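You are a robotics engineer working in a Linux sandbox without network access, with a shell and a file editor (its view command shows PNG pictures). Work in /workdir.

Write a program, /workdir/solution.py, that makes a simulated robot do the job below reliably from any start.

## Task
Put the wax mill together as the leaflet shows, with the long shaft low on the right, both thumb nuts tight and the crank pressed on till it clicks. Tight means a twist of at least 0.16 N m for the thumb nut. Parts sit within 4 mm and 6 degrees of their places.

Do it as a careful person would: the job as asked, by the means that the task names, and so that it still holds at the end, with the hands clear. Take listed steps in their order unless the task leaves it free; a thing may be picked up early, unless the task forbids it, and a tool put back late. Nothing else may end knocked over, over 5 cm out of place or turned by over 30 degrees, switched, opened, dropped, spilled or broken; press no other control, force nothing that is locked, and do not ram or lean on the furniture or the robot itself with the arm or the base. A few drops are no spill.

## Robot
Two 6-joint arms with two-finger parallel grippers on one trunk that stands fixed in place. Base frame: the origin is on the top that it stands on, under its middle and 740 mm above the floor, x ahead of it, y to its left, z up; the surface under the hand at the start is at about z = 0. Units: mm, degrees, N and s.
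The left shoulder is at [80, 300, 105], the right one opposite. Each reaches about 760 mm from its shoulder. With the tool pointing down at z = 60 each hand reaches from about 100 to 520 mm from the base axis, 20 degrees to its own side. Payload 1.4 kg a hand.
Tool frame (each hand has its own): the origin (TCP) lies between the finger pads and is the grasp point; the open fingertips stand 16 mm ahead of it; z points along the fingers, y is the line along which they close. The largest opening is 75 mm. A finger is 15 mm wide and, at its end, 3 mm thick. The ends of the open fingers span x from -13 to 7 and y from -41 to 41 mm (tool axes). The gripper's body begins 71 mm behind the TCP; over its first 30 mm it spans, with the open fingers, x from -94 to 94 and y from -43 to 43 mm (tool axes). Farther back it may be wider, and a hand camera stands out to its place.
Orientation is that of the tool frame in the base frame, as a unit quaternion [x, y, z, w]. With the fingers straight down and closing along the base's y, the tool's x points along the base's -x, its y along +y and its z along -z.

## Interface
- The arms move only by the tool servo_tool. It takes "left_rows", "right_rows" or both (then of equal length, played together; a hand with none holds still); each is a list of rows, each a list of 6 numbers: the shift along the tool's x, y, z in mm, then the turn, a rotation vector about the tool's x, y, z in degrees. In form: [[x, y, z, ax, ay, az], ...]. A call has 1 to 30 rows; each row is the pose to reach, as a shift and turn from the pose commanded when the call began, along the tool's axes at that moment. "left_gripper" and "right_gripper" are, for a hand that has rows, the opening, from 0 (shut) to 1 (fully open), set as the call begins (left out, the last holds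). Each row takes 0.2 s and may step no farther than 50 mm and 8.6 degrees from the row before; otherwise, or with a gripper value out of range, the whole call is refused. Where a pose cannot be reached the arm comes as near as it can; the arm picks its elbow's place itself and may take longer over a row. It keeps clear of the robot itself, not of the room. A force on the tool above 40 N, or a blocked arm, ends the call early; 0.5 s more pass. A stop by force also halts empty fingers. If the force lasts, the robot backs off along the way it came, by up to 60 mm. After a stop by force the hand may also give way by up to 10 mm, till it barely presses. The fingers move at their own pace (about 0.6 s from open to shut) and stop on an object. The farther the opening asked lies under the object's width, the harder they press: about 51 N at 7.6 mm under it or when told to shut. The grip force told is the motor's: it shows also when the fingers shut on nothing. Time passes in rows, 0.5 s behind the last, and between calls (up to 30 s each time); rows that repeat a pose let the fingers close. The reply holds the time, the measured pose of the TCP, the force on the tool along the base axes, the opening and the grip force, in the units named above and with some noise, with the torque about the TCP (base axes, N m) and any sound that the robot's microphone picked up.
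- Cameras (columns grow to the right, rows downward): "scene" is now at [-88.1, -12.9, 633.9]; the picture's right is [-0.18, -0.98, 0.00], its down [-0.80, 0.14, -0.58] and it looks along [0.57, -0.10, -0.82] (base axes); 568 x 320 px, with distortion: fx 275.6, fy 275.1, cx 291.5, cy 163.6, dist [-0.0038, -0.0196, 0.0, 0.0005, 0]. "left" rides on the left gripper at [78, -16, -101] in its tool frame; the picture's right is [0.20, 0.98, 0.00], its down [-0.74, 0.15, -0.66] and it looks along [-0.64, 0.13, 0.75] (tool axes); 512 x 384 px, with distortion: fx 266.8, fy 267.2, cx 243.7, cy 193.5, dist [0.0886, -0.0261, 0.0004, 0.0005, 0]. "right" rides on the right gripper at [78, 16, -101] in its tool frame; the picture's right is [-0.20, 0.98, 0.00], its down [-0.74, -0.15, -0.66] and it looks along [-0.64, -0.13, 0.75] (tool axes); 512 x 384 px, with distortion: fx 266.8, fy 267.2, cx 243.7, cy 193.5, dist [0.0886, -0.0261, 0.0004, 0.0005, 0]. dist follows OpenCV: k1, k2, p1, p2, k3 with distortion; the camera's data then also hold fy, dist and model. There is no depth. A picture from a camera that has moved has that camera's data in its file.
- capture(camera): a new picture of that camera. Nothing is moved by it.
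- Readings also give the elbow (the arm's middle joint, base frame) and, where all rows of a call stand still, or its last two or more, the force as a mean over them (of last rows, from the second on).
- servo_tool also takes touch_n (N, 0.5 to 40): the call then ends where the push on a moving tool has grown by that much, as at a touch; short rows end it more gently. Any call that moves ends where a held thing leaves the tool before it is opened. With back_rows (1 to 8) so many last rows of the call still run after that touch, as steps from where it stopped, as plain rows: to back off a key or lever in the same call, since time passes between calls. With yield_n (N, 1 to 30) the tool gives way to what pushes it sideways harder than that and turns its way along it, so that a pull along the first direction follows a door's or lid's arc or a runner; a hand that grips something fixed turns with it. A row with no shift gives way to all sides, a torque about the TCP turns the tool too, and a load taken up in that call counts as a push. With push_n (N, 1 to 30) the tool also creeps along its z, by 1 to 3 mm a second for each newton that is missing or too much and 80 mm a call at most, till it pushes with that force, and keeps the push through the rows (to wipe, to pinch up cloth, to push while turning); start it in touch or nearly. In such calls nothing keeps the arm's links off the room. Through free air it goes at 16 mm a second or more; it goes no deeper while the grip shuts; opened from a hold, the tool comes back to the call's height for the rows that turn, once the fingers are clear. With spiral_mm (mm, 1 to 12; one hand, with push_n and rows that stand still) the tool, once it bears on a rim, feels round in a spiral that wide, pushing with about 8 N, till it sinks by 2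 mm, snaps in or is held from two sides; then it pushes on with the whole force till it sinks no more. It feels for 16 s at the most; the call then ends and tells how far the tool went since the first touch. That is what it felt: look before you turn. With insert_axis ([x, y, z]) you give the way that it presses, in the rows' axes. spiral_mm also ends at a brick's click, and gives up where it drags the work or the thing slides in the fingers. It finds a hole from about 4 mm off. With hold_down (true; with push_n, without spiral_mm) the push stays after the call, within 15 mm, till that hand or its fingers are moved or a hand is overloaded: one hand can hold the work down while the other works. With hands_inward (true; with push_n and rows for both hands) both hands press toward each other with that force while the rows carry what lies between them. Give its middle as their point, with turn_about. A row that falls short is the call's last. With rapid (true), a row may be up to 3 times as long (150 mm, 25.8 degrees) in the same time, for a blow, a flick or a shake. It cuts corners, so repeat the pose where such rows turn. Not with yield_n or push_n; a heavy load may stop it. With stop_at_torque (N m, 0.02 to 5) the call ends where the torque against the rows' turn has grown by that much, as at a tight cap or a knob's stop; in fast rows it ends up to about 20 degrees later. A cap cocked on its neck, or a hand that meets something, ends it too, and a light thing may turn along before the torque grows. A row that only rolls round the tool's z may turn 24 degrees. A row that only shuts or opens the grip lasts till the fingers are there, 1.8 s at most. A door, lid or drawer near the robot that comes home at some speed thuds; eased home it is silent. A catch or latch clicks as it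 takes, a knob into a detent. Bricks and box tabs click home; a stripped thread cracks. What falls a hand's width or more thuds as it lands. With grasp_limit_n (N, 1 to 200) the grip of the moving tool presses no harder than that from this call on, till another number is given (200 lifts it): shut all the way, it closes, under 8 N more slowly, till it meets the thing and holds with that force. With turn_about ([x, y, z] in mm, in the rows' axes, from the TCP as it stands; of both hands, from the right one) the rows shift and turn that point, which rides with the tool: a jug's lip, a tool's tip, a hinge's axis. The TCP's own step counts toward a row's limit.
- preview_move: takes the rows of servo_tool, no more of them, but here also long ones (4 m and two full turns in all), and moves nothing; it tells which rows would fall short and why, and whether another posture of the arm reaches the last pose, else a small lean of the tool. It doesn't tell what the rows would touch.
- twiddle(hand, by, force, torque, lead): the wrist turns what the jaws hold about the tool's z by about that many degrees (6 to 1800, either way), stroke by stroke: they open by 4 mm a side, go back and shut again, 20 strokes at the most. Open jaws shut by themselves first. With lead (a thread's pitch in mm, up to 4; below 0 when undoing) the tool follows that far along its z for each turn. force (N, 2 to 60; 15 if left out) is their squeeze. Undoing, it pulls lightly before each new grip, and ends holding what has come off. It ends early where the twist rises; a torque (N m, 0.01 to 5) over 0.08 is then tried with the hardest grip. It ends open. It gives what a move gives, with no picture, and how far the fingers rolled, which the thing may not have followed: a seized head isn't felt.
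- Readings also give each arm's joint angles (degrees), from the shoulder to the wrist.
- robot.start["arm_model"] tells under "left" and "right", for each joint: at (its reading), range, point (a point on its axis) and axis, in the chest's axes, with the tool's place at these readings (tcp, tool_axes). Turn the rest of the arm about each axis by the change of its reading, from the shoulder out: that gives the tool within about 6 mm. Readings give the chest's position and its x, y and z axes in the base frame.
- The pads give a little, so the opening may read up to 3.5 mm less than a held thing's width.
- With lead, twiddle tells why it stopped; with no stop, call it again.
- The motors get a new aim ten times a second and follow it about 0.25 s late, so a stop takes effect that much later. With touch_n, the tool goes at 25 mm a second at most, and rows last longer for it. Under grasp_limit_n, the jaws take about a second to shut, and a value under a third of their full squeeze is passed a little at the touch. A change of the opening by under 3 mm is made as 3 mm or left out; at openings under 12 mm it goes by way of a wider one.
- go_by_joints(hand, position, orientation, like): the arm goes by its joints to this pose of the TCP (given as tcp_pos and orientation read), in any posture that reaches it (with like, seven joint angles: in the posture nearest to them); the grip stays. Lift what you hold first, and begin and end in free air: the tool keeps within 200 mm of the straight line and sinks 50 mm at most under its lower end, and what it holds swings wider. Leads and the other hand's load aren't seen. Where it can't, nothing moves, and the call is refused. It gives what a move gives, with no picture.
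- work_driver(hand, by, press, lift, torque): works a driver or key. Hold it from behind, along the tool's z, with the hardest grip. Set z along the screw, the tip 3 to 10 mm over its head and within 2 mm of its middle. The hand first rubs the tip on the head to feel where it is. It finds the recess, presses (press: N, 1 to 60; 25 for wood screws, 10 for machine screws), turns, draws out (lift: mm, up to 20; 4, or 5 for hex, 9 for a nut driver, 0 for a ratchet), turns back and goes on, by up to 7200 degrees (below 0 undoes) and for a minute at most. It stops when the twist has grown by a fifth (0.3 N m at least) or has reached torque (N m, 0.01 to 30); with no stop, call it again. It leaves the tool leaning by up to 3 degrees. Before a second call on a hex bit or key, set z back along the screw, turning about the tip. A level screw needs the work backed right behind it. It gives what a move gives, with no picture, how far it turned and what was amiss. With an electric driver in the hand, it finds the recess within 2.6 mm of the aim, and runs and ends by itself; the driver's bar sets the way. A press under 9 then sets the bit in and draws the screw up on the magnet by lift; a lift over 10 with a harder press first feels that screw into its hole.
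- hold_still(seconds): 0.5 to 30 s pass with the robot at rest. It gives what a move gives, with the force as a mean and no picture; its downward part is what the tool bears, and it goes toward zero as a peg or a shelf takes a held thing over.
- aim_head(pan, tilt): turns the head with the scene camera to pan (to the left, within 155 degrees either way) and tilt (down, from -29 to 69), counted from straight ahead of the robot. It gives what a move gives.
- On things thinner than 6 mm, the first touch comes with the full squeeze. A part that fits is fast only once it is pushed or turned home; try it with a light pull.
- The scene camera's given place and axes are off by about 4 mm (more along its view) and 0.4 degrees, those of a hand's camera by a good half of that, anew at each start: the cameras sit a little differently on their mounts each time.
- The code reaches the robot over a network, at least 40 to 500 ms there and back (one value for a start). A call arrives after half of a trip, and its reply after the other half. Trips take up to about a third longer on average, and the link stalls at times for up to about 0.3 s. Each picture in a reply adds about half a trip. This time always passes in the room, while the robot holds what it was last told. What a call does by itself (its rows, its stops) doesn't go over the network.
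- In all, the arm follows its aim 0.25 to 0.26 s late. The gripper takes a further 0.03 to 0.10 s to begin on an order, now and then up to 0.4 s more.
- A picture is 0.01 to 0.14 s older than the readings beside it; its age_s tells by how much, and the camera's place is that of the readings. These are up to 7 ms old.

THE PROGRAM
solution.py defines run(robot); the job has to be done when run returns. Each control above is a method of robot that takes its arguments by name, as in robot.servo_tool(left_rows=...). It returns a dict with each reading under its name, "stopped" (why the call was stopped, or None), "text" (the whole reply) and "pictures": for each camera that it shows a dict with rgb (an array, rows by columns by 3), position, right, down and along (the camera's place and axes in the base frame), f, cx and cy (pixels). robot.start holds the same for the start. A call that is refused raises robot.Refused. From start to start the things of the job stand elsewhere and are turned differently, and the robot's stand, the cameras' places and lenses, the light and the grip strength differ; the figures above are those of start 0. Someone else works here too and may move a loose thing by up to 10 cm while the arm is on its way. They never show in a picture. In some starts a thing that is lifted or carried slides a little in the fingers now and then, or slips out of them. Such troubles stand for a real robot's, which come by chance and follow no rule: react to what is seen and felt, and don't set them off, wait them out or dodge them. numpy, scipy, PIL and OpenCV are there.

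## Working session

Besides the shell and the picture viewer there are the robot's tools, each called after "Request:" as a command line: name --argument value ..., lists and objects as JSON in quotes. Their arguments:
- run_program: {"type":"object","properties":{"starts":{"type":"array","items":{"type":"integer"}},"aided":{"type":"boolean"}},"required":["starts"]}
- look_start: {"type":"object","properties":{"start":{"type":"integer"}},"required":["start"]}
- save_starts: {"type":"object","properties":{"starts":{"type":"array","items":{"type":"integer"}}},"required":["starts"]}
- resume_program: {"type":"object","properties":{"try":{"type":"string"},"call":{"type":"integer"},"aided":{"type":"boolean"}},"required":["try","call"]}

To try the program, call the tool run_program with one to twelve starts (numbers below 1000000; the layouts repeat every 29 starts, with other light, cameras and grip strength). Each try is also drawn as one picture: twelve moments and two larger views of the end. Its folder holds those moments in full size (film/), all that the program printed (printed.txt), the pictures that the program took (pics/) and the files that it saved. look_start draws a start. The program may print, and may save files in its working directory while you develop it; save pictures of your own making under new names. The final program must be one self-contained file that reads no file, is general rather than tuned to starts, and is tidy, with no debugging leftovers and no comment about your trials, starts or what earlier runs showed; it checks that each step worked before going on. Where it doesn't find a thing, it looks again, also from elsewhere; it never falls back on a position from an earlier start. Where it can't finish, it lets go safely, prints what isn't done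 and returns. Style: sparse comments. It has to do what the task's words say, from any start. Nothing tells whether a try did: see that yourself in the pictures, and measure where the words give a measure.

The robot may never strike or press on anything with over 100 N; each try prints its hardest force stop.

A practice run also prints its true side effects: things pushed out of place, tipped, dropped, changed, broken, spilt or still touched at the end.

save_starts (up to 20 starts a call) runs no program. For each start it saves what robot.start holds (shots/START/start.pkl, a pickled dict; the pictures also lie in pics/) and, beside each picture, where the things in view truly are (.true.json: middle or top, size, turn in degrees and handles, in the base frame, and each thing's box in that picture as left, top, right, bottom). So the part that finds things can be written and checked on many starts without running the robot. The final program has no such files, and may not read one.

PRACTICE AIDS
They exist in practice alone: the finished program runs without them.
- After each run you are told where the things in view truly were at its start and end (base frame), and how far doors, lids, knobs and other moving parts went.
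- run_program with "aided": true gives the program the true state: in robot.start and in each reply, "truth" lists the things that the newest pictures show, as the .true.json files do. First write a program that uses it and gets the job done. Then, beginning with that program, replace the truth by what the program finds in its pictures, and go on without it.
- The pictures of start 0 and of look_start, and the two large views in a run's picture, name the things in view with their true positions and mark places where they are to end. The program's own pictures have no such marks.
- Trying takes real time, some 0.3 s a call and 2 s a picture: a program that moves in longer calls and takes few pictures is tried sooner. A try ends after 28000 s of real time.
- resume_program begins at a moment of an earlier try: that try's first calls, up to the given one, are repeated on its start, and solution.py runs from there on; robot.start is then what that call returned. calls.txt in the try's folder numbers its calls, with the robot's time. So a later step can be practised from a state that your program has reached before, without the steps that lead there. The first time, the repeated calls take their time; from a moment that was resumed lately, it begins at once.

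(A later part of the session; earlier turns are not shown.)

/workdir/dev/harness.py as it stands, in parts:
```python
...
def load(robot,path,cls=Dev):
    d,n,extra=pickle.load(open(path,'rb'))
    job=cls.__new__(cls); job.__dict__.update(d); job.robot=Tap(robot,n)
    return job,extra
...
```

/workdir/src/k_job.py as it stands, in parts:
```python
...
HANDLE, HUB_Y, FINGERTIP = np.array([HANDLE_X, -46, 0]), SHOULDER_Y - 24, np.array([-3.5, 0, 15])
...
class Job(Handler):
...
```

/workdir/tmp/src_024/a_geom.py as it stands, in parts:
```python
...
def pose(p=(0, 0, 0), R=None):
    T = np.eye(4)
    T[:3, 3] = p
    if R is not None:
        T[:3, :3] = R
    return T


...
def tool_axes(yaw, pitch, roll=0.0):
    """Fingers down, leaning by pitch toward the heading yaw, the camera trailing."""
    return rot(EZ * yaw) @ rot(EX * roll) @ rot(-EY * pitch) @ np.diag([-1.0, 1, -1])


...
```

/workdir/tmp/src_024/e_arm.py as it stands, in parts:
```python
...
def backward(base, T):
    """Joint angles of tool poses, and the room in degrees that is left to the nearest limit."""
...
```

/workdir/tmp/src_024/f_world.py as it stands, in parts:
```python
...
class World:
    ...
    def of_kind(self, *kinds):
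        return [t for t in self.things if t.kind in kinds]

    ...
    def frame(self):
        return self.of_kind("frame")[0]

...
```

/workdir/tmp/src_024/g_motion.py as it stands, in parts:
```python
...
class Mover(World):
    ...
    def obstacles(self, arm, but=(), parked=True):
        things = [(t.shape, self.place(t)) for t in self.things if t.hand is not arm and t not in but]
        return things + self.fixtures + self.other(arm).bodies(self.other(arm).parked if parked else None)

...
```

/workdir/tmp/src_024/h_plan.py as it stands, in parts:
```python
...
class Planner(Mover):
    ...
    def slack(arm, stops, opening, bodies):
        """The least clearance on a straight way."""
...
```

```bash
cd /workdir && cat src/h_plan.py; cat dev/harness.py
```

```text
from g_motion import *


# ---------------------------------------------------------------- choosing grasps

@dataclasses.dataclass
class Grasp:
    T: np.ndarray
    width: float
    opening: float
    cost: float
    firm: bool
    skew: float

    @property
    def release(self):
        return max(self.width + 8, 27)


def grasps(width, pads, yaws, pitches, cost=0.0, rolls=(0,), gap=24, firm=True, back=8):
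    """Grasps that put the middle of the fingers' ends at the pad points; only firm ones serve for fitting."""
    return [Grasp(pose(p, tool_axes(yaw, pitch, roll)) @ pose(-back * EZ), width, min(width + gap, 75),
                  cost + norm(np.subtract(p, np.mean(pads, 0))) / 12
                  + (min(abs(pitch - 20), 45) + abs(wrap(roll, 90))) / 10, firm, abs(wrap(yaw, 90)))
            for p in pads for yaw in yaws for pitch in pitches for roll in rolls]


def row(x, ys, z):
    return [(x, y, z) for y in ys]


PITCHES, ANY_PITCH, ALL_ROUND = range(0, 46, 5), range(-35, 56, 10), np.arange(-180, 180, 7.5)
GRASPS = dict(
    trough=grasps(3, row(-27.5, range(-16, 17, 4), 37), [90, -90], range(15, 46, 5))
    + grasps(58, row(0, (-32, -16, 0, 16, 32), 35), [90], ANY_PITCH, firm=False)
    + grasps(3, [(-8, 56.5, 35), (0, 56.5, 35)], [0, 180], range(20, 46, 5), 4, firm=False)
    + grasps(58, [(0, 40, 23), (0, 40, 10), (0, 40, 36)], [90], ALL_ROUND, 5, firm=False, back=4)
    + grasps(46, [(20, 46, 23)], [0], ALL_ROUND, 5, (-90, 90), firm=False, back=0),
    long=grasps(44, row(0, range(-18, 19, 6), -4), [-90, 90], PITCHES),
    short=grasps(44, row(0, range(-18, 19, 6), -4), [90], PITCHES),
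    block=grasps(27, [(0, 0, 25)], [0], PITCHES) + grasps(27, [(-2, 0, 24)], [0], range(55, 101, 5), 3)
    + grasps(27, [(0, 0, 20)], [0], ANY_PITCH, 3, (-12, 0, 12), 16, False)
    + grasps(27, [(0, 0, 18)], [0], ALL_ROUND, 5, firm=False, back=12)
    + grasps(26, [(0, 8, 19)], [90], ALL_ROUND, 5, gap=18, firm=False, back=10),
    bridge=grasps(13.6, row(0, (-8, 0, 8), 20), [90], PITCHES) + grasps(59, [(0, 0, 20)], [0], PITCHES, 3),
    board=grasps(48, row(0, range(-48, 49, 8), 11), [90], PITCHES)
    + grasps(48, row(0, range(-70, 71, 14), 12), [90], [*ANY_PITCH, 40, 50], 4, (-6, 0, 6), 15, False)
    + grasps(50, row(0, range(-70, 71, 20), 11.5), [78, 102], range(25, 56, 5), 7, (-6, 0, 6), 20, False),
    nut=grasps(30, [(0, 0, 14.5)], [0], PITCHES)
    + grasps(30, [(0, 0, 12.5)], [0], ANY_PITCH, 3, (-10, 0, 10), 14, False)
    + grasps(30, [(0, 0, 16)], [0], ANY_PITCH, 5, (-20, 20), 14, False)
    + grasps(30, [(-6, 0, 14), (5, 0, 14)], [0], ANY_PITCH, 6, (-10, 0, 10), 11, False)
    + grasps(30, [(0, 0, 10)], [0], ALL_ROUND, 5, firm=False, back=11),
    crank=grasps(26, row(HANDLE_X, (-50, -42), 0), [90], (45, 50, 55), -3, (-15, 0, 15, 165, 180, 195))
    + grasps(26, row(HANDLE_X, (-50, -42), 0), [90, -90], ANY_PITCH, 2, (-20, 0, 20, 160, 180, 200), firm=False, back=10)
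    + grasps(6, [(30, -21, 0)], [0, 180], ANY_PITCH, 3, (0, 180), firm=False, back=11))
HALF_TURN, ROLLED = spins(2, [0, 180]), spins(1, np.arange(0, 360, 10))
SYMMETRIES = dict(trough=HALF_TURN, long=ROLLED, short=np.r_[ROLLED, ROLLED @ HALF_TURN[1]], block=HALF_TURN,
                  bridge=HALF_TURN, board=HALF_TURN, nut=spins(2, np.arange(0, 360, 10)), crank=np.eye(4)[None])


@dataclasses.dataclass
class Approach:
    """The poses that a part passes on its way in, and the opened hand's ways out: shifts, or mm straight back."""
    stops: np.ndarray
    exits: list
    frame: Thing = None
    cost: float = 0.0

    @property
    def way(self):
        return self.frame.T @ self.stops if self.frame else self.stops

    @property
    def direction(self):
        A, B = self.way[1:3, :3, 3]
        return (B - A) / norm(B - A)


@dataclasses.dataclass
class Plan:
    arm: Arm
    grasp: Grasp
    picked: np.ndarray
    approach: Approach


STANDOFF, LIFT, BACK_OUT = pose(-50 * EZ), pose(30 * EZ), [50, 30]
TIPS = (0, 12, -12, 25, -25, 40, -40)


def best_of(costs, extra, count):
    """The best index and its further cost, which is slow to work out; None if there is none."""
    found, least, further, since = None, np.inf, np.inf, 0
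    for index in cheapest(costs, count):
        since += found is not None
        if costs[index] >= least or since > 25:
            break
        more = extra(*index)
        if costs[index] + more < least:
            found, least, further = index, costs[index] + more, more
    return found, further


def crowding(slack, least=1.0):
    return 9 * max(0.0, 1 / max(slack, 0.3) - 0.4) if slack > least else np.inf


def shunning(arm, tools):
    """The added cost of tool poses like those that have failed before."""
    return sum(4.0 * ((norm(tools[..., :3, 3] - T[:3, 3], axis=-1) < 40)
                      & ((tools[..., :3, :3] * T[:3, :3]).sum((-1, -2)) > 2.85)) for T in arm.shunned)


def tipped(kind, grasp, angles):
    """Small turns about the line between the fingers, after which a part that is let go falls back on its side."""
    return np.array([turned(np.eye(4), angle * grasp.T[:3, 1], middle(kind)) for angle in angles])


def above_table(tools):
    """Whether a hand comes from above and stays off the table."""
    X = np.r_[PALM.corners, HAND["left"].corners[-8:], np.vstack([V for _, V in make_fingers(42)])]
    return ((tools[..., 2, :3] @ X.T).min(-1) + tools[..., 2, 3] > 1.5) & (tools[..., 2, 2] < -0.55)


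class Planner(Mover):
    @staticmethod
    def slack(arm, stops, opening, bodies):
        """The least clearance on a straight way."""
        q, room = backward(arm.base, np.array([stops[0], *lines(stops, 8)]))
        points, least = hand_points(arm, opening), min(3.5, (room.min() - 1) / 2)
        for part in (q[::-12], *(q[k::3] for k in range(min(3, len(q))))):
            if least > -1:
                least = min(least, clearance(arm, part, points, bodies, 12).min())
        return least

    def lifts(self, kind, T, tool):
        """The tool's poses as it gets a part free of where it lies."""
        x, y, _ = apply(inv(self.frame.T) @ T, middle(kind))
        if abs(x) > 45 or abs(y) > 95:
            return [LIFT @ tool]
        if kind == "trough":
            return [shifted(tool, 14 * EZ - out * self.frame.T[:3, 0]) for out in (0, 135)]
        return [shifted(tool, EZ * max(STUD_TOP + 6 - lowest(kind, T), 20))]

    def pick_cost(self, arm, thing, T, grasp):
        tool, least = T @ grasp.T, 3.0
        bodies = self.obstacles(arm, [thing]) + self.zones(arm, tool)
        for stops, opening, others, bonus in (([tool], grasp.opening, [(thing.shape, T)], 0.4),
                                              ([tool @ STANDOFF, tool @ pose(-14 * EZ)], grasp.opening, [], -1),
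                                              ([tool, *self.lifts(thing.kind, T, tool)], grasp.width, [], 0.4)):
            if least > 1:
                least = min(least, bonus + self.slack(arm, stops, opening, bodies + others))
        return crowding(least)

    def exit_from(self, arm, thing, tool, opening, exits):
        """The freest of the ways out, with its clearance."""
        bodies, ways = self.obstacles(arm, [thing]) + self.zones(arm, tool), []
        for way in exits:
            stops = [tool @ pose(-way * EZ)] if np.isscalar(way) else [shifted(tool, v) for v in way]
            ways.append((self.slack(arm, [tool, *stops], opening, bodies), stops))
            if ways[-1][0] > 1.5:
                break
        return max(ways, key=lambda way: way[0])

    def put_cost(self, arm, thing, approach, grasp, needed=None):
        tools, needed = approach.way @ grasp.T, needed or (0.1 if thing.hand else 1.0)
        X = np.vstack([apply(T, skin(thing.shape, 16)) for T in lines([approach.way[0], *approach.way], 20)])
        loose = [t for t in self.things if t is not thing and not t.placed and t.kind != "frame"]
        least = min([t.shape.distance(apply(inv(t.T), X), 12.0).min() / 5 for t in loose] + [3.0])
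        if least > needed:
            bodies = self.obstacles(arm, [thing]) + self.zones(arm, tools[-1])
            least = min(least + 1, self.slack(arm, tools, grasp.width, bodies))
        if least > needed:
            least = min(least, 0.7 + self.exit_from(arm, thing, tools[-1], grasp.release - 2, approach.exits)[0])
        return crowding(least, needed)

    @staticmethod
    def table_costs(arm, tools):
        """How hard tool poses at the table are to come to and to leave; infinite out of reach."""
        cost, down = np.full(tools.shape[:-2], np.inf), tools[..., 2, 2] < -0.55
        q, room = backward(arm.base, np.stack([tools[down], tools[down] @ STANDOFF, LIFT @ tools[down]]))
        room = room.min(0)
        cost[down] = np.where(room > 3, 30 / np.maximum(room, 1) + np.abs(q[0, :, 5]) / 60, np.inf)
        return cost + 8 * np.abs(tools[..., 2, 1]) + shunning(arm, tools)

    @staticmethod
    def mill_costs(arm, tools, approaches, least):
        tools = np.array([a.way for a in approaches]) @ tools[:, None, None]
        q, room = backward(arm.base, tools)
        room = room.min(-1)
        cost = 40 / np.maximum(room, 1) + np.abs(q[..., -1, 5]) / 60 + [a.cost for a in approaches]
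        return np.where(room > least, cost + shunning(arm, tools[:, :, 2]), np.inf)

    def approaches(self, kind, side):
        """The ways into the mill for a part; side tells the left one of a pair from the right one."""
        up, stroke, turns = [[45 * EZ]], [], SYMMETRIES[kind][:1 if kind == "trough" else None]
        if kind == "trough":
            ways = [([(x, 0, z + tilt / 2) for x, z in ((-135, high), (0, high), (0, BASE_TOP))], rot(-EY * tilt),
                     tilt / 5 + high / 12 - 2) for tilt in (8, 12, 16) for high in (24, 42)]
            exits = [[(-7, 0, 27), (-125, 0, 27)], [(-2, 0, 28), (-125, 0, 28)]]
        elif kind in ("long", "short"):
            ways = [([(0, 0, 205), (0, 0, 177), (0, 0, SHAFT_Z + 44 * (kind == "short"))], None, 0)]
            exits = [[(110 if kind == "long" else 70) * EZ], *BACK_OUT]
        elif kind == "block":
            ways, exits = [([(0, side * CHEEK_Y, z) for z in (190, 169, BLOCK_Z + 3)], None, 0)], up + BACK_OUT
        elif kind == "bridge":
            ways, exits = [([(0, 0, z) for z in (205, STUD_TOP + 3, BRIDGE_Z)], None, 0)], BACK_OUT + up
        elif kind == "nut":
            ways = [([(side * STUD_X, side * CHEEK_Y, z) for z in (208, STUD_TOP + 4.5, STUD_TOP - 2)], None, 0)]
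            exits, stroke = BACK_OUT + up, spins(2, [-50, -100])
        elif kind == "board":
            ways = [([(PIN_X - 30, 0, 137), (PIN_X, 0, 121), (PIN_X, 0, 111)], rot(-EY * tilt), tilt / 3)
                    for tilt in (10, 13, 16, 19, 22)]
            exits = [[(-8, 0, 22), (-60, 0, 36)]]
        else:
            ways = [([(0, SHOULDER_Y - y, SHAFT_Z) for y in (45, 19, 0, -12)], rot(EY * spin), abs(spin - 90) / 30)
                    for spin in range(-60, 241, 10)]
            exits = BACK_OUT
        ways = [([pose(p, R) for p in stops] + [pose(stops[-1]) @ T for T in stroke], cost) for stops, R, cost in ways]
        return [Approach(np.array(stops) @ S, exits, self.frame, cost) for stops, cost in ways for S in turns]

    def resting_places(self, thing, up):
        """Poses on free table where a part may be laid down, with a cost for each."""
        bodies = [(t.shape, t.T) for t in self.things if t is not thing and t.hand is None] + self.fixtures
        bodies += [(SHAPES["trough"], flat(*at[:2])) for kind, at in self.last_seen.items() if kind in self.missing()]
        turn = 360 if thing.kind in ("crank", "long") or abs(up[2]) < 1 else 1 if thing.kind == "nut" else 180
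        places = np.array([flat(x, y, 0, yaw) for x in range(130, 450, 35) for y in range(-420, 421, 35)
                           for yaw in range(0, turn, 30)]) @ lying(thing.kind, up)
        X = (skin(thing.shape, 30) @ places[:, :3, :3].swapaxes(1, 2) + places[:, None, :3, 3]).reshape(-1, 3)
        room = np.min([shape.distance(apply(inv(T), X), 60.0) for shape, T in bodies], 0)
        room = room.reshape(len(places), -1).min(1)
        cost = 160 / np.maximum(room, 1) + norm(places[:, :2, 3] - self.place(thing)[:2, 3], axis=1) / 150
        return places[room > 25], cost[room > 25]

    def plan(self, thing, side, stopover=False):
        """A plan that fits the part; else, or if a stopover is asked, one that lays it down to be gripped anew."""
        kind, options, turns = thing.kind, GRASPS[thing.kind], SYMMETRIES[thing.kind]
        if thing.hand:
            options = [dataclasses.replace(thing.grasp, T=inv(thing.T))] + options
        approaches, poses = self.approaches(kind, side), self.place(thing) @ turns
        tools, own, firm = (np.array([getattr(g, key) for g in options]) for key in ("T", "cost", "firm"))
        pick = np.array([self.table_costs(arm, poses @ tools[:, None]) for arm in self.arms])
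        put = np.full((2, len(options), len(approaches)), np.inf)
        put[:, firm] = [self.mill_costs(arm, tools[firm], approaches, 1 if thing.hand else 4) for arm in self.arms]
        if thing.hand:
            pick[:] = np.inf
            pick[self.arms.index(thing.hand), 0, 0] = 0

        @functools.cache
        def picked(a, g):
            if thing.hand:
                return poses[0], 0
            k, cost = best_of(pick[a, g], lambda k: self.pick_cost(self.arms[a], thing, poses[k], options[g]), 36)
            return k and poses[k], cost

        @functools.cache
        def fitted(a, g):
            k, cost = best_of(put[a, g], lambda k: self.put_cost(self.arms[a], thing, approaches[k], options[g]), 24)
            return k and approaches[k[0]], cost

        def both(a, g):
            return picked(a, g)[1] + fitted(a, g)[1] if np.isfinite(picked(a, g)[1]) else np.inf

        def some(among, costs, check=lambda a, g: (None, 0)):
            """A few grasps of each arm that pass the check, with their costs."""
            costs = np.where(among, own + costs.min(2), np.inf)
            found = [(a, g) for a in (0, 1) for g in itertools.islice(
                (g for g, in cheapest(costs[a], 400) if np.isfinite(check(a, g)[1])), 8)]
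            return [(self.arms[a], options[g], check(a, g)[0], costs[a, g] + check(a, g)[1]) for a, g in found]

        direct = not stopover and best_of(own + pick.min(2) + put.min(2), both, 250)[0]
        if direct:
            return Plan(self.arms[direct[0]], options[direct[1]], picked(*direct)[0], fitted(*direct)[0])
        ups, tips = SIDES.get(kind, [EZ]), np.array([tipped(kind, g, TIPS[:3]) @ g.T for g in options])
        usable = np.array([above_table(lying(kind, up) @ turns[:, None, None] @ tips).any(0) for up in ups])
        takes, lays = usable[..., 0], usable.any(2)
        takes[:, 0] &= thing.hand is None
        onward = [functools.partial(some, take, put, fitted) for take in takes]
        for _ in range(3):
            leads = np.zeros(len(options), bool)
            for up, lay, seconds in zip(ups, lays, onward):
                if seconds := seconds():
                    leads |= lay
                    firsts = some(lay, pick, picked)
                    if plan := firsts and self.plan_stopover(thing, up, firsts, seconds, TIPS[:3]):
                        return plan
            onward = [functools.partial(some, take & leads, np.zeros((2, 1, 1))) for take in takes]
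        if thing.hand:
            as_it_hangs = tool_axes(0, 15)[2] @ thing.T[:3, :3]
            for up, height in [(up, 0) for up in ups] + [(as_it_hangs, 14)]:
                if plan := self.plan_stopover(thing, up, some(True, pick, picked), [], TIPS, height):
                    return plan
        raise Trouble(f"no grasp was found for the {kind}")

    def plan_stopover(self, thing, up, firsts, seconds, angles, height=0):
        """Lays a part down with one of the first grasps where one of the second ones can take it."""
        kind, turns, legs = thing.kind, SYMMETRIES[thing.kind], []
        turns = turns[::3 if len(turns) > 2 else 1]
        for arm, grasp, picked, cost in firsts:
            tips = [(tip, abs(angle)) for tip, angle in zip(tipped(kind, grasp, angles), angles)
                    if above_table(pose(height * EZ) @ lying(kind, up) @ turns @ tip @ grasp.T).any()]
            legs += [(arm, grasp, picked, cost + angle / 3, tip) for tip, angle in tips[:2]]
        legs = sorted(legs, key=lambda leg: leg[3])[:16]
        places, spot = self.resting_places(thing, up)
        if not legs or not len(places):
            return None
        places = pose(height * EZ) @ places[:, None] @ turns

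        def costs(arm, T, cost):
            return self.table_costs(arm, places @ T) + np.where(above_table(places[0] @ T), cost, np.inf)

        down = np.array([costs(arm, tip @ grasp.T, cost) for arm, grasp, _, cost, tip in legs])
        again = np.array([costs(arm, grasp.T, cost) for arm, grasp, _, cost in seconds])

        @functools.cache
        def hop(i, p):
            P = places[p, down[i, p].argmin()] @ legs[i][4]
            P = shifted(P, EZ * (height - lowest(kind, P)))
            approach = Approach(np.array([LIFT @ P, pose(4 * EZ) @ P, P]), BACK_OUT)
            return approach, self.put_cost(legs[i][0], thing, approach, legs[i][1])

        @functools.cache
        def retaken(j, p):
            return self.pick_cost(seconds[j][0], thing, places[p, again[j, p].argmin()], seconds[j][1]) if seconds else 0

        total = down.min(2)[:, None] + (1.5 * again.min(2) if seconds else 0) + spot
        for table in (total, total + self.random.uniform(0, 12, total.shape)):
            found = best_of(table, lambda i, j, p: hop(i, p)[1] + (np.isfinite(hop(i, p)[1]) and retaken(j, p)), 200)[0]
            if found:
                return Plan(*legs[found[0]][:3], hop(found[0], found[2])[0])
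import sys, os, pickle, time, traceback, glob
sys.path[:0]=['/workdir/src','/workdir/dev','/workdir/tmp']
import importlib
from k_job import *
import k_job
from viz import overlay, truth_pose
np.set_printoptions(linewidth=200,suppress=True,precision=1)
from viz import NAMED
NAME={id(v):k for k,v in NAMED.items()}
def _named(k): return NAMED[k]
Shape.__reduce__=lambda s:(_named,(NAME[id(s)],))
STOP_AT=float(open('/workdir/tmp/stop_at').read()) if 'DRY' not in os.environ else 1e12
T0=time.time()
class Tap:
    limit=2200
    def __init__(s,robot,n=0):
        s.robot=robot; s.start=robot.start; s.Refused=robot.Refused; s.n=n; s.t=robot.start['time_s']; s.truth=robot.start.get('truth'); s.out=open('calls.log','w')
    def __getattr__(s,name):
        def f(**k):
            if s.t>s.limit or time.time()>STOP_AT: raise TimeoutError
            try: r=getattr(s.robot,name)(**k)
            except s.Refused as e:
                print('REFUSED',name,e); raise
            s.n+=1; s.t=r.get('time_s',s.t); s.truth=r.get('truth',s.truth); s.last=r
            h=[h for h in HANDS if h+'_rows' in k or k.get('hand')==h]
            line='%d %.1f %s '%(s.n,s.t,name)+' '.join('%s=%s'%(a,len(b) if a.endswith('rows') and a!='back_rows' else np.round(b,2) if not isinstance(b,str) else b) for a,b in k.items())
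            for x in h: line+=' | %s F%s M%s o%.1f g%.0f'%(r[x+'_tcp_pos'],r[x+'_force'],r[x+'_wrist_torque'],r[x+'_opening'],r[x+'_gripper_force'])
            extra=[l for l in r['text'].split('\n') if l and 'joints allow' not in l and not any(l.startswith(p) for p in('time_s','left_','right_','chest','head pan','truth','stops so far'))]
            s.out.write(line+' '+' '.join(extra)[:400]+'\n'); s.out.flush()
            if (r.get('stopped') and 'stop_at_torque' not in k) or 'heard' in r['text']: print('  !',s.n,' '.join(extra)[:110])
            return r
        return f
class Dev(Job):
    views=None; tracking=False; verbose=True; side=1; step=0
    def log(s,*a):
        with open('log.txt','a') as f: print(*a,file=f)
    def say(s,*a): s.log('[%d %.0fs]'%(s.robot.n,s.robot.t),*a)
    def tell(s,*a): s.say(*a); print('[%d %.0fs]'%(s.robot.n,s.robot.t),*a,flush=True)
    def flush(s,keep=0):
        s.views=s.views or []
        while len(s.views)>keep:
            v=s.views.pop(0); os.makedirs('ov',exist_ok=True)
            pickle.dump(dict(pic=v.pic,eye=v.eye.hand,items=[(t.kind,T) for t,T in v.drawn.items()],others=[(t.kind,T) for t,T in v.all],white=s.white.get(v.eye),truth=v.truth,state=v.state,label=v.label,prior=v.prior),open('ov/%04d.pkl'%v.n,'wb'))
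    def shot(s,eye,picture):
        s.flush(1); v=super().shot(eye,picture); v.drawn={}; v.truth=s.robot.truth; v.n=s.robot.n; v.pic=picture; v.label=''; v.prior=[]; s.views.append(v)
        v.state=pickle.dumps({k:x for k,x in s.__dict__.items() if k not in('robot','views')})
        v.all=[(t,s.seen_from(v,t)) for t in s.things]
        return v
    def match(s,view,thing,others=None):
        m=super().match(view,thing,others); m['thing']=thing; m['view']=view
        m['T0']=s.seen_from(view,thing)
        if thing is not s.trial and m['length']>0:
            view.prior.append((thing.kind,m['T0'],m['before'],m['share'],[(NAME[id(a)],T) for a,T in (s.in_view(view,thing) if others is None else others) if id(a) in NAME]))
            if m['length']>0: view.label+=' %s%d'%(thing.kind[:3],100*m['share'])
        return m
    def accept(s,m):
        super().accept(m); v=m['view']; t=m['thing']
        v.drawn[t]=s.seen_from(v,t)
        if s.verbose and not s.tracking: s.log('    %d %s %s sh%.2f len%d d%s sd%s'%(v.n,v.eye.hand[0],t.kind,m['share'],m['length'],m['d'],np.sqrt(np.diag(m['after']))))
    def add(s,kind,T,view):
        n=len(s.things); super().add(kind,T,view); s.say('add',kind,T[:2,3],round(yaw_of(T)),'up',T[2,:3],len(s.things)>n)
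    def plan(s,thing,side,**k):
        p=super().plan(thing,side,**k); g=p.grasp.T; w=p.approach.way[2]
        s.say('plan',thing.kind,p.arm.hand,'w',p.grasp.width,'pad',apply(g,8*EZ),'z',g[:3,2].round(2).tolist(),'final c%.1f'%p.approach.cost if p.approach.frame else 'hop %s'%w[:2,3])
        return p
    def inspect(s,arm,*a,**k):
        t=arm.load; r=super().inspect(arm,*a,**k); P=inv(s.frame.T)@s.place(t)
        s.say('held',t.kind,'at',P[:3,3],'miss',s.miss(t,s.side)[3:],'TRUE',s.true_of(t)); return r
    def true_of(s,t):
        tr=s.robot.truth
        if not tr: return ''
        tr=tr['things'] if isinstance(tr,dict) else tr
        c=apply(s.place(t),(t.shape.low+t.shape.high)/2)
        near=[x for x in tr if truth_pose(x)[0]==t.kind]
        if not near: return '-'
        x=min(near,key=lambda x:norm(c-x['centre'])); F=s.frame.T[:3,3]; F0=np.array([round((F[0]+2)/50)*50-2,round(F[1]/50)*50,0])
        return '%s yaw %s tilt %s err %s'%(np.array(x['centre'])-F0,x['yaw'],x['tilt'],(c-F)-(np.array(x['centre'])-F0))
    def track(s,views,t,*a,**k):
        s.tracking=True; T0=t.T; r=super().track(views,t,*a,**k); s.tracking=False
        views=[v for v in views if v]
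        for v in views:
            if any(r): v.drawn[t]=s.seen_from(v,t)
        s.log('    %d track %s %s'%(s.robot.n,t.kind,r),*['%s:%s'%(v.eye.hand[0],'/'.join('%d'%(100*p[3]) for p in v.prior if p[0]==t.kind)) for v in views],'moved',untwist(inv(T0)@t.T))
        if not t.hand and t.placed: s.say('check',t.kind,r,s.miss(t,s.side),'TRUE',s.true_of(t))
        return r
    def route(s,arm,goal,opening):
        t0=time.process_time(); w=super().route(arm,goal,opening)
        if arm.load:
            P=forward(arm.base,joint_lines(w,12))[0]@arm.load.T; z=np.array([lowest(arm.load.kind,T) for T in P]); d=norm(np.diff(P[:,:3,3],axis=0),axis=1)
            s.say('route',arm.load.kind,'low' if len(w)>4 else 'SWAY','len %.0f high %.0f max %.0f minx %.0f t %.1f'%(d.sum(),d[z[1:]>75].sum(),z.max(),P[:,0,3].min(),time.process_time()-t0))
        return w
    def post_watch(s,t,ap):
        super().post_watch(t,ap); o=s.other(t.hand); C=o.true()@o.mount
        s.say('watch',o.watching,o.hand,C[:3,3]-s.frame.T[:3,3],C[:3,2].round(2).tolist())
        if not o.watching: s.tell('no watcher for',t.kind)
    def turn_nut(s,arm,t,height,firm,slow):
        r=super().turn_nut(arm,t,height,firm,slow); d=arm.true()[:3,3]-t.T[:3,3]; M=arm.torque[2]+np.cross(d,arm.force)[2]/1000
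        s.say('slow '*bool(slow)+'stroke h%.1f firm %.2f angle %.0f M %.2f g%.0f'%(height,firm,s.stroke_angle(t),M,arm.squeeze),r); return r
    def wind(s,t,arm,way):
        s.say('wind',arm.hand,'spin %.0f'%s.spin(t),len(way),'z',way[1][:3,2].round(2).tolist(),way[-1][:3,2].round(2).tolist()); super().wind(t,arm,way)
    def wring(s,arm,t):
        n=s.robot.n; super().wring(arm,t); s.tell('wrung',s.robot.n-n,'M %.2f angle %.0f'%(arm.torque[2],s.stroke_angle(t)))
    def press_home(s,t):
        s.tell('hub: spin %.0f'%s.spin(t),s.true_of(t)); n=s.robot.n; a=super().press_home(t); s.tell('hub done',a.hand,a.true()[:3,2].round(2).tolist(),s.clicks); return a
    def hang(s,t,*a):
        b=s.spin(t); super().hang(t,*a); s.tell('hung %.0f -> %.0f'%(b,s.spin(t)))
    def report(s,e): s.tell('TROUBLE',e,[f.name for f in traceback.extract_tb(e.__traceback__)][2:][-4:])
    def bring(s,thing,approach): super().bring(thing,approach); s.checkpoint('at_%s%d'%(thing.kind,s.side),thing=thing,approach=approach)
    def checkpoint(s,name,**extra):
        s.flush(); d={k:v for k,v in s.__dict__.items() if k!='robot'}
        pickle.dump((d,s.robot.n,dict(extra,step=s.step)),open('ck_%s.pkl'%name,'wb')); s.say('CHECKPOINT',name)
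def load(robot,path,cls=Dev):
    d,n,extra=pickle.load(open(path,'rb'))
    job=cls.__new__(cls); job.__dict__.update(d); job.robot=Tap(robot,n)
    return job,extra
def main(robot,resume=None,steps=STEPS,then=None,cls=Dev,first=None):
    job=None
    try:
        if resume:
            job,extra=load(robot,resume,cls); start=extra['step']
            if first: first(job,extra); start+=1
        else:
            job=cls(Tap(robot)); start=0
            if not job.persist(job.survey): return
            if job.missing(): job.tell('missing',job.missing())
        for i in range(start,len(steps)):
            job.step=i; job.checkpoint(str(i)); job.side=steps[i][1]; job.say('STEP',steps[i])
            if not job.persist(job.fit,*steps[i]): job.tell('GAVE UP',steps[i]); break
            t=min((t for t in job.of_kind(steps[i][0]) if t.fitted),key=lambda t:norm(job.miss(t,job.side)[:3]))
            job.say('miss',t.kind,job.miss(t,job.side))
        job.checkpoint('end')
        if then: then(job)
        job.persist(lambda:[job.park(a) for a in job.arms])
    except Trouble as e: print('TROUBLE',e,[f.name for f in traceback.extract_tb(e.__traceback__)][1:])
    except Exception: traceback.print_exc(file=sys.stdout,limit=-3)
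    if job: job.flush(); job.tell('end',time.strftime('%H:%M',time.gmtime(T0)),time.strftime('%H:%M',time.gmtime()),'cpu %.0f'%time.process_time())

def replay(run,n):
    """world state before picture n of a run, and that picture's view"""
    d=pickle.load(open('/workdir/runs/%s/ov/%04d.pkl'%(run,n),'rb'))
    W=Job.__new__(Job); W.__dict__.update(pickle.loads(d['state']))
    eye=W.head if d['eye']=='scene' else W.arms[HANDS.index(d['eye'])]
    return W,W.shot(eye,d['pic']),d

def which(robot,*paths):
    """the checkpoint whose readings match those that the program starts with"""
    def err(p):
        d=pickle.load(open(p,'rb'))[0]
        return sum(norm(a.read[:3,3]-robot.start[a.hand+'_tcp_pos']) for a in d['arms'])
    ps=[q for p in paths for q in glob.glob('/workdir/runs/'+p)]
    p=min(ps,key=err); print('resume',p[14:],round(err(p),1)); return p
def start_number(robot):
    def err(p): return norm(np.subtract(pickle.load(open(p,'rb'))['pictures']['scene']['position'],robot.start['pictures']['scene']['position']))
    p=min(glob.glob('/workdir/shots/*/start.pkl'),key=err)
    return int(p.split('/')[-2]) if err(p)<.3 else None
```

```bash
cd /workdir && cat src/c_parts.py; diff tmp/src_024/k_job.py src/k_job.py | head -80
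```

```text
from b_shape import *


# ---------------------------------------------------------------- the parts, in the mill's axes (x away, y left)

CHEEK_Y, STUD_X, PIN_X = 71.0, 24.0, -67.0
BASE_TOP, SLOT_FOOT, BRACKET_TOP, CHEEK_TOP, STUD_TOP = 12.0, 82.0, 102.0, 165.0, 187.5
SHAFT_Z, BLOCK_Z, BRIDGE_Z, NUT_Z, SHOULDER_Y, HANDLE_X = 90.0, 142.0, 172.0, 180.0, -93.5, 57.7


def ring(radius, axis, at):
    return lathe([(radius, 0)], axis, at, 16)


def make_frame():
    prong = np.vstack([box((8.35, 40), (62, 80), (SLOT_FOOT, CHEEK_TOP - 4.5)), box((11.4, 37), (65, 77), [CHEEK_TOP])])
    side = [prism([(-52, BASE_TOP), (52, BASE_TOP), (40, SLOT_FOOT), (-40, SLOT_FOOT)], (62, 80), 1),
            prong, mirrored(prong, 0),
            prism([(-40, BRACKET_TOP), (-88, BRACKET_TOP), (-88, 95), (-40, 70)], (64, 78), 1)]
    rib = prism([(29.6, BASE_TOP), (36, BASE_TOP), (36, 19.5), (34, 19.5)], (-40, 40), 1)
    base = np.vstack([box((-59.3, 59.3), (-99.3, 99.3), (1.2, 10.3)), box((-57.8, 57.8), (-97.8, 97.8), (0, 11.8))])
    pieces = [("green", V) for V in [base, rib, mirrored(rib, 0), *side, *(mirrored(V, 1) for V in side)]]
    for s in (1, -1):
        pieces += [("steel", lathe([(3.8, CHEEK_TOP), (3.8, STUD_TOP)], 2, (s * STUD_X, s * CHEEK_Y, 0))),
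                   ("steel", lathe([(3, BRACKET_TOP), (3, 113), (1.2, 117)], 2, (PIN_X, s * CHEEK_Y, 0)))]
    return Shape(pieces)


def make_cradle():
    wall = [box((-70, 70), (63.6, 77.6), (3, 22))]
    wall += [box(x, (63.6, 77.6), (22, 36)) for x in ((-70, -54), (-36, 36), (54, 70))]
    return Shape([("wood", V) for V in [box((-69, 69), (-83.4, 83.4), (0, 3)), *wall, *(mirrored(V, 1) for V in wall)]])


def make_roller(long):
    pieces = [[(21.3, -56), (22, -55.3), (22, 55.3), (21.3, 56)], [(13, 56), (13, 59)], [(13, -56), (13, -59)],
              [(8, 59), (8, 81)], [(8, -59), (8, -81 - 12.5 * long)]]
    if long:
        pieces.append([(6, -93.5), (6, -106.5), (4.2, -109.5)])
    return Shape([("steel", lathe(p, 1)) for p in pieces])


def make_trough():
    side, end = box((26, 28.8), (-57.7, 57.7), (0, 46)), box((-26, 26), (54.9, 57.7), (0, 46))
    floor = box((-26, 26), (-54.9, 54.9), (0, 4))
    return Shape([("copper", V) for V in (side, mirrored(side, 0), end, mirrored(end, 1), floor)])


def make_block():
    flange = box((-12.75, 12.75), (9.65, 13.3), (6.1, 29.7))
    core = np.vstack([box((-8.1, 8.1), (-9.65, 9.65), (2.8, 29.7)), box((-5.7, 5.7), (-9.65, 9.65), [0])])
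    return Shape([("brass", V) for V in (flange, mirrored(flange, 1), core)])


def make_bridge():
    grip = np.vstack([box((-6.5, 6.5), (-29, 29), (7.8, 25.5)), box((-4.3, 4.3), (-26.8, 26.8), [27.7])])
    return Shape([("red", box((-34.8, 34.8), (-85.8, 85.8), (0, 7.8))), ("red", grip)],
                 [("red", ring(4.7, 2, (s * STUD_X, s * CHEEK_Y, 7.8)), EZ) for s in (1, -1)])


def make_board():
    return Shape([("brown", box((-23.85, 23.85), (-83.9, 83.9), (0, 11.7)))],
                 [("brown", ring(3.4, 2, (0, s * CHEEK_Y, 11.7)), EZ) for s in (1, -1)])


def make_nut():
    return Shape([("iron", lathe([(14.8, 5), (14.8, 17)], 2)), ("iron", lathe([(8.6, 0), (8.6, 5)], 2))],
                 [("iron", ring(4.2, 2, (0, 0, 17)), EZ), ("iron", ring(4.2, 2, (0, 0, 0)), -EZ)])


def make_crank():
    """Its origin is the mouth of the socket; the arm lies along x."""
    grip = lathe([(9.7, -24.8), (13, -31), (13, -70), (10.1, -74.8)], 1, (HANDLE_X, 0, 0))
    return Shape([("iron", lathe([(13, -24), (13, 0)], 1)), ("iron", box((10, 65), (-24, -18), (-7.7, 7.7))),
                  ("wood", grip)], [("iron", ring(7.6, 1, (0, 0, 0)), EY)])


def make_fingers(opening):
    layers = [box((7, -3.5), (0, 2.2), [15]), box((7, -29), (1.4, 6.6), [-13]), box((7, -64), (3.2, 23), [-47.5]),
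              box((7, -96), (3.6, 25), (-54, -69))]
    return [("finger", (np.vstack(pair) + EY * opening / 2) * [1, s, 1])
            for s in (1, -1) for pair in zip(layers, layers[1:])]


def plain(*pieces):
    return Shape([("robot", V) for V in pieces])


def make_hand(side):
    camera = box((-14, 14), (-14, 14), (-14, 14)) @ (rot(-EZ * side * 11.5) @ rot(-EY * 41)).T + (92.5, -side * 19, -118)
    stalk = np.r_[box([-20], (side * 2, -side * 18), (-135, -115)), box([86], (-side * 9, -side * 27), (-133, -113))]
    return plain(PALM.corners, lathe([(31, -96), (31, -195)], 2, (-44, 0, 0), 8), stalk, camera)


SHAPES = dict(frame=make_frame(), cradle=make_cradle(), trough=make_trough(), long=make_roller(True),
              short=make_roller(False), block=make_block(), bridge=make_bridge(), board=make_board(), nut=make_nut(),
              crank=make_crank(), leaflet=Shape([("paper", prism([(-96, 0), (42, 265), (96, 0)], (-210, 210), 1))]))
IN_CRADLE = dict(long=pose((-45, 0, 30)), short=pose((45, 0, 30)))
SHAPES["rack"] = Shape(SHAPES["cradle"].pieces + [(name, apply(T, V)) for kind, T in IN_CRADLE.items()
                                                  for name, V in SHAPES[kind].pieces])
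CRANK_ARM = Shape(SHAPES["crank"].pieces[:2])
FINGERS = [Shape(make_fingers(0)[:3]), Shape(make_fingers(0)[3:])]
OPEN_FINGERS = Shape([make_fingers(75)[k] for k in (0, 1, 3, 4)])
SHAPES["tips"] = OPEN_FINGERS
PALM = plain(box((-92, 7), (-41, 41), (-96, -68)))
HAND = {hand: make_hand(side) for hand, side in zip(HANDS, (1, -1))}
LINKS = [plain(box((-36, 36), (-36, 36), (-30, 200)), box((-45, 45), (-54, 54), (190, 305))),
         plain(prism([(-35, -30), (35, -30), (33, 280), (-33, 280), (-85, 0)], (-38, 38), 1)),
         plain(box((-48, 40), (-36, 36), (0, 105)), lathe([(34, -98), (34, -30)], 0, (0, 0, 74), 10))]
ARM_FOOT = plain(box((-38, 38), (-102, 102), (0, 5)), lathe([(39, 0), (39, 60), (48, 75), (48, 140)], 2, n=12))
# The room that the robot itself keeps free round an arm's foot.
FOOT_ZONE = plain(np.vstack([lathe([(26, 0), (26, 34), (22.5, 47), (13, 56.5), (1, 60)], 2, at, 12)
                             for at in box((-17, 17), (-93, 93), [0])]), lathe([(60, 0), (60, 180)], 2, n=12))
HEAD_POLE = plain(lathe([(58, 0), (58, 30)], 2, n=10),
                  np.r_[box((-40, 40), (-40, 40), [30]), box((-190, -115), (-30, 30), [520])])


def fingers(opening):
    return [(FINGERS[0], pose((0, opening / 2, 0))), (FINGERS[1], pose((0, -opening / 2, 0)))]


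# The sides that a part may lie on, as its axis that then points up, the proper one first.
SIDES = dict(block=(EZ, EX, EY, -EZ), nut=(EZ, EX, -EZ), trough=(EZ, EY, EX, -EZ), crank=(EZ, -EZ))
ROUND = dict(long=EY, short=EY, nut=EZ)


def middle(kind):
    return (SHAPES[kind].low + SHAPES[kind].high) / 2


def lowest(kind, T):
    return apply(T, SHAPES[kind].corners)[:, 2].min()


def lying(kind, up=EZ):
    """The pose of a part that lies with one axis up and its middle over the origin."""
    axis = np.cross(up, EZ) + 1e-9 * EX
    T = pose(R=rot(axis / norm(axis) * np.degrees(np.arccos(up[2]))))
    return shifted(T, -np.r_[apply(T, middle(kind))[:2], lowest(kind, T)])


def on_table(kind, T):
    """The nearest pose in which a part rests on the table."""
    up, axis = T[2, :3], ROUND.get(kind, np.zeros(3))
    side = up * (1 - axis) if axis.any() and abs(up @ axis) < 0.7 else up * (np.abs(up) == np.abs(up).max())
    for _ in range(3):
        T = turned(T, np.degrees(np.cross(T[:3, :3] @ side / norm(side), EZ)), T[:3, 3])
    return shifted(T, -EZ * lowest(kind, T))
11c11
< HANDLE = np.array([HANDLE_X, -46, 0])
---
> HANDLE, HUB_Y, FINGERTIP = np.array([HANDLE_X, -46, 0]), SHOULDER_Y - 24, np.array([-3.5, 0, 15])
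68c68
<                 thing.placed = self.sits(thing, side) and kind not in ("nut", "crank")
---
>                 thing.placed = self.sits(thing, side) and kind != "nut"
215a216
>                 self.wring(arm, thing)
218a220,225
>     def wring(self, arm, thing):
>         """A stop springs back, so the twist is built up once more by small steps."""
>         for _ in range(7):
>             if arm.torque[2] < TIGHT:
>                 self.press(arm, turned(arm.true(arm.aim), -2 * EZ, thing.T[:3, 3]))
> 
228c235
<         """One stroke; tells whether the torque stopped it. A slow one does not spring back at its end."""
---
>         """One stroke; tells whether the torque stopped it."""
236,237c243,244
<     def press_on(self, thing, approach):
<         """Slips the crank onto the shaft and pushes, keeping it straight, until it is heard to click."""
---
>     def slip_on(self, thing, approach):
>         """Slips the crank onto the shaft as far as a light push on its handle takes it."""
240,241c247,248
<         for _ in range(22):
<             if self.clicks or self.nudge(thing, approach, 4):
---
>         for _ in range(8):
>             if self.clicks or -arm.force @ approach.direction > 13 or self.nudge(thing, approach, 4):
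244,245d250
<         if not self.clicks:
<             raise Trouble("the crank did not click")
249a255,296
>     def way_to_hub(self, thing):
>         """An arm and the poses, in the mill's axes, that lead its shut fingertips onto the crank's hub."""
>         yaw, pitch = box(range(45, 136, 15), range(45, 71, 5), [0]).T[:2]
>         tips = np.array([pose(R=tool_axes(*angles)) @ pose(-FINGERTIP) for angles in zip(yaw, pitch)])
>         ways = np.array([pose((0, HUB_Y + y, SHAFT_Z + 2)) for y in (-45, -9, 8)]) @ tips[:, None]
>         tools = self.frame.T @ ways
>         room = np.array([backward(arm.base, tools)[1].min(1) for arm in self.arms])
>         costs = abs(yaw - 90) / 30 + abs(pitch - 55) / 10 + 60 / np.maximum(room, 1)
>         costs = np.where(room > 4, costs + [shunning(arm, tools[:, 1]) + 0 * yaw for arm in self.arms], np.inf)
> 
>         def crowded(a, k):
>             arm = self.arms[a]
>             return crowding(min(self.slack(arm, tools[k], 0, self.obstacles(arm, [thing])),
>                                 self.slack(arm, tools[k, :2], 0, [(thing.shape, thing.T)])))
> 
>         if best := best_of(costs, crowded, 80)[0]:
>             return self.arms[best[0]], ways[best[1]]
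>         raise Trouble("the crank's hub is out of reach")
> 
>     def press_home(self, thing):
>         """Pushes on the hub, harder step by step, until it clicks; returns the arm that did it."""
>         arm, way = self.way_to_hub(thing)
>         self.attempt = arm, self.frame.T @ way[1]
>         self.go(arm, self.frame.T @ way[0], 0)
>         self.look_at_mill(arm)
>         far, near, _ = self.frame.T @ way
>         arm.way_out, along = [far], self.frame.T[:3, 1]
>         self.straight(arm, near, step=12)
>         self.settle(arm, near, 1.2, 2)
>         for _ in range(20):
>             tip = apply(arm.true(), FINGERTIP)
>             off = apply(near, FINGERTIP) - tip
>             if self.clicks or -arm.force @ along > 33 or norm(np.cross(off, along)) > 9:
>                 break
>             aim = turned(arm.true(arm.aim), 0.6 * rotvec(near @ inv(arm.true())), tip)
>             aim = shifted(aim, off - along * (off @ along) + 5 * along)
>             if self.press(arm, aim, aim)["stopped"]:
>                 break
>         self.relax(arm)
>         self.withdraw(arm)
>         return arm
> 
305c352
```

```bash
cd /workdir && cat > tmp/t1.py <<'E'
import os; os.environ['DRY']='1'
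from harness import *
for run in ('024_start32','024_start36','024_start29','024_start31','024_start33','024_start34','024_start38','024_start41'):
    d,n,extra=pickle.load(open('/workdir/runs/%s/ck_end.pkl'%run,'rb'))
    W=Job.__new__(Job); W.__dict__.update(d)
    thing=W.of_kind('crank')[0]; long=W.of_kind('long')[0]
    print(run,W.frame.T[:3,3])
    yaw, pitch = box(range(0, 181, 15), range(20, 91, 10), [0]).T[:2]
    tips = np.array([pose(R=tool_axes(*angles)) @ pose(-FINGERTIP) for angles in zip(yaw, pitch)])
    ways = np.array([pose((0, HUB_Y + y, SHAFT_Z + 2)) for y in (-45, -9, 5)]) @ tips[:, None]
    tools = W.frame.T @ ways
    room = np.array([backward(arm.base, tools)[1].min(1) for arm in W.arms])
    arm=W.arms[1]
    for y in sorted(set(yaw)):
        s=''
        for k in np.flatnonzero(yaw==y):
            if room[1,k]>2:
                a=W.slack(arm,tools[k],0,W.obstacles(arm,[thing,long])); b=W.slack(arm,tools[k,:2],0,[(thing.shape,thing.T)])
                s+=' %d:%d/%.1f/%.1f'%(pitch[k],room[1,k],a,b)
        print('  ',y,s)
    if run=='024_start29': break
print(tool_axes(90,55).round(2), tool_axes(90,90).round(2))
E
./py tmp/t1.py
```

```text
024_start32 [350.2 -47.4  -0. ]
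   0.0  20:34/-1.5/2.2 30:45/-1.8/2.1 40:43/-1.3/1.9 50:32/-1.6/1.8 60:22/-0.6/1.6 70:12/-0.9/1.6 80:2/-1.7/-0.2
   15.0  20:36/-1.4/1.8 30:48/-1.2/2.2 40:41/-1.5/2.6 50:30/-0.2/3.0 60:20/2.0/3.3 70:9/3.3/3.3
   30.0  20:36/-1.5/1.2 30:47/-1.3/2.0 40:42/-1.5/2.8 50:32/1.6/3.3 60:21/3.3/3.3 70:11/3.3/3.3
   45.0  20:33/-1.4/0.9 30:43/-1.6/2.0 40:46/1.0/3.2 50:36/2.9/3.3 60:26/3.3/3.3 70:15/3.3/3.3 80:6/-0.4/-0.4
   60.0  20:30/-2.1/0.9 30:37/-0.6/2.3 40:43/0.8/3.3 50:32/3.3/3.3 60:22/3.3/3.3 70:11/3.3/3.3 80:2/-0.4/-0.4
   75.0  20:25/-1.8/1.3 30:29/-1.9/2.8 40:33/0.5/3.3 50:26/3.3/3.3 60:16/3.3/3.3 70:5/2.5/2.5
   90.0  20:19/-2.1/1.9 30:20/-2.3/3.3 40:19/1.6/3.3 50:17/3.3/3.3 60:8/3.3/3.3
   105.0  20:14/-1.7/1.3 30:11/-2.3/2.8 40:7/2.7/3.0
   120.0  20:8/-2.2/0.9
   135.0 
   150.0 
   165.0 
   180.0 
024_start36 [352.8  42.7  -0. ]
   0.0  20:29/-1.3/2.1 30:39/-1.7/2.1 40:46/-1.1/2.1 50:37/-1.8/2.0 60:28/-0.7/1.9 70:20/-1.1/1.9 80:13/-1.9/-0.1 90:7/-8.5/-8.5
   15.0  20:33/-1.3/2.0 30:45/-1.4/2.4 40:49/-1.4/2.8 50:38/-0.2/3.3 60:27/2.1/3.3 70:17/3.3/3.3 80:8/-0.1/-0.1
   30.0  20:35/-1.5/1.4 30:48/-1.5/2.2 40:47/-1.4/3.0 50:36/1.7/3.3 60:25/3.3/3.3 70:14/3.3/3.3 80:4/-0.1/-0.1
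   45.0  20:35/-1.5/1.1 30:48/-1.5/2.3 40:48/1.1/3.3 50:37/3.1/3.3 60:26/3.3/3.3 70:15/3.3/3.3 80:6/-0.1/-0.1
   60.0  20:33/-1.9/1.2 30:45/-0.6/2.5 40:51/1.0/3.3 50:41/3.3/3.3 60:31/3.3/3.3 70:21/3.3/3.3 80:11/-0.2/-0.2 90:4/-8.6/-8.6
   75.0  20:30/-1.7/1.5 30:39/-1.8/3.1 40:44/0.7/3.3 50:35/3.3/3.3 60:25/3.3/3.3 70:16/3.3/3.3 80:8/-0.2/-0.2 90:3/-8.6/-8.6
   90.0  20:25/-2.1/2.2 30:31/-2.3/3.3 40:36/1.8/3.3 50:28/3.3/3.3 60:17/3.3/3.3 70:6/2.9/2.9
   105.0  20:19/-1.9/1.5 30:21/-2.3/3.1 40:22/2.8/3.3 50:21/3.3/3.3 60:15/3.3/3.3 70:3/1.5/1.5
   120.0  20:13/-1.9/1.2 30:11/-0.7/2.6 40:7/2.9/3.3 50:2/0.7/0.7
   135.0  20:7/-1.9/1.1
   150.0 
   165.0 
   180.0 
024_start29 [359.3 -45.8  -0.1]
   0.0  20:34/-1.4/2.2 30:45/-1.7/2.1 40:44/-1.2/1.9 50:34/-1.7/1.8 60:23/-0.7/1.6 70:13/-1.1/1.5 80:3/-1.9/-0.2
   15.0  20:36/-1.4/1.7 30:48/-1.3/2.1 40:43/-1.5/2.5 50:32/-0.2/2.9 60:21/2.0/3.3 70:11/3.2/3.3
   30.0  20:36/-1.5/1.1 30:47/-1.4/1.9 40:44/-1.4/2.7 50:33/1.6/3.3 60:23/3.3/3.3 70:12/3.3/3.3 80:2/-0.2/-0.2
   45.0  20:33/-1.5/0.8 30:43/-1.5/1.9 40:47/1.1/3.1 50:37/3.0/3.3 60:27/3.3/3.3 70:17/3.3/3.3 80:7/-0.2/-0.2
   60.0  20:30/-2.2/0.8 30:37/-0.7/2.2 40:43/0.9/3.3 50:33/3.3/3.3 60:22/3.3/3.3 70:12/3.3/3.3 80:3/-0.3/-0.3
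   75.0  20:25/-1.8/1.2 30:29/-1.8/2.7 40:33/0.6/3.3 50:27/3.3/3.3 60:16/3.3/3.3 70:6/2.5/2.5
   90.0  20:19/-2.2/1.8 30:20/-2.4/3.3 40:20/1.7/3.3 50:17/3.3/3.3 60:10/3.3/3.3
   105.0  20:13/-1.8/1.2 30:11/-2.4/2.7 40:6/2.7/3.0
   120.0  20:8/-2.2/0.8
   135.0 
   150.0 
   165.0 
   180.0 
[[-0.  -1.   0. ]
 [-0.6  0.   0.8]
 [-0.8  0.  -0.6]] [[-0. -1.  0.]
 [-0.  0.  1.]
 [-1.  0. -0.]]
```

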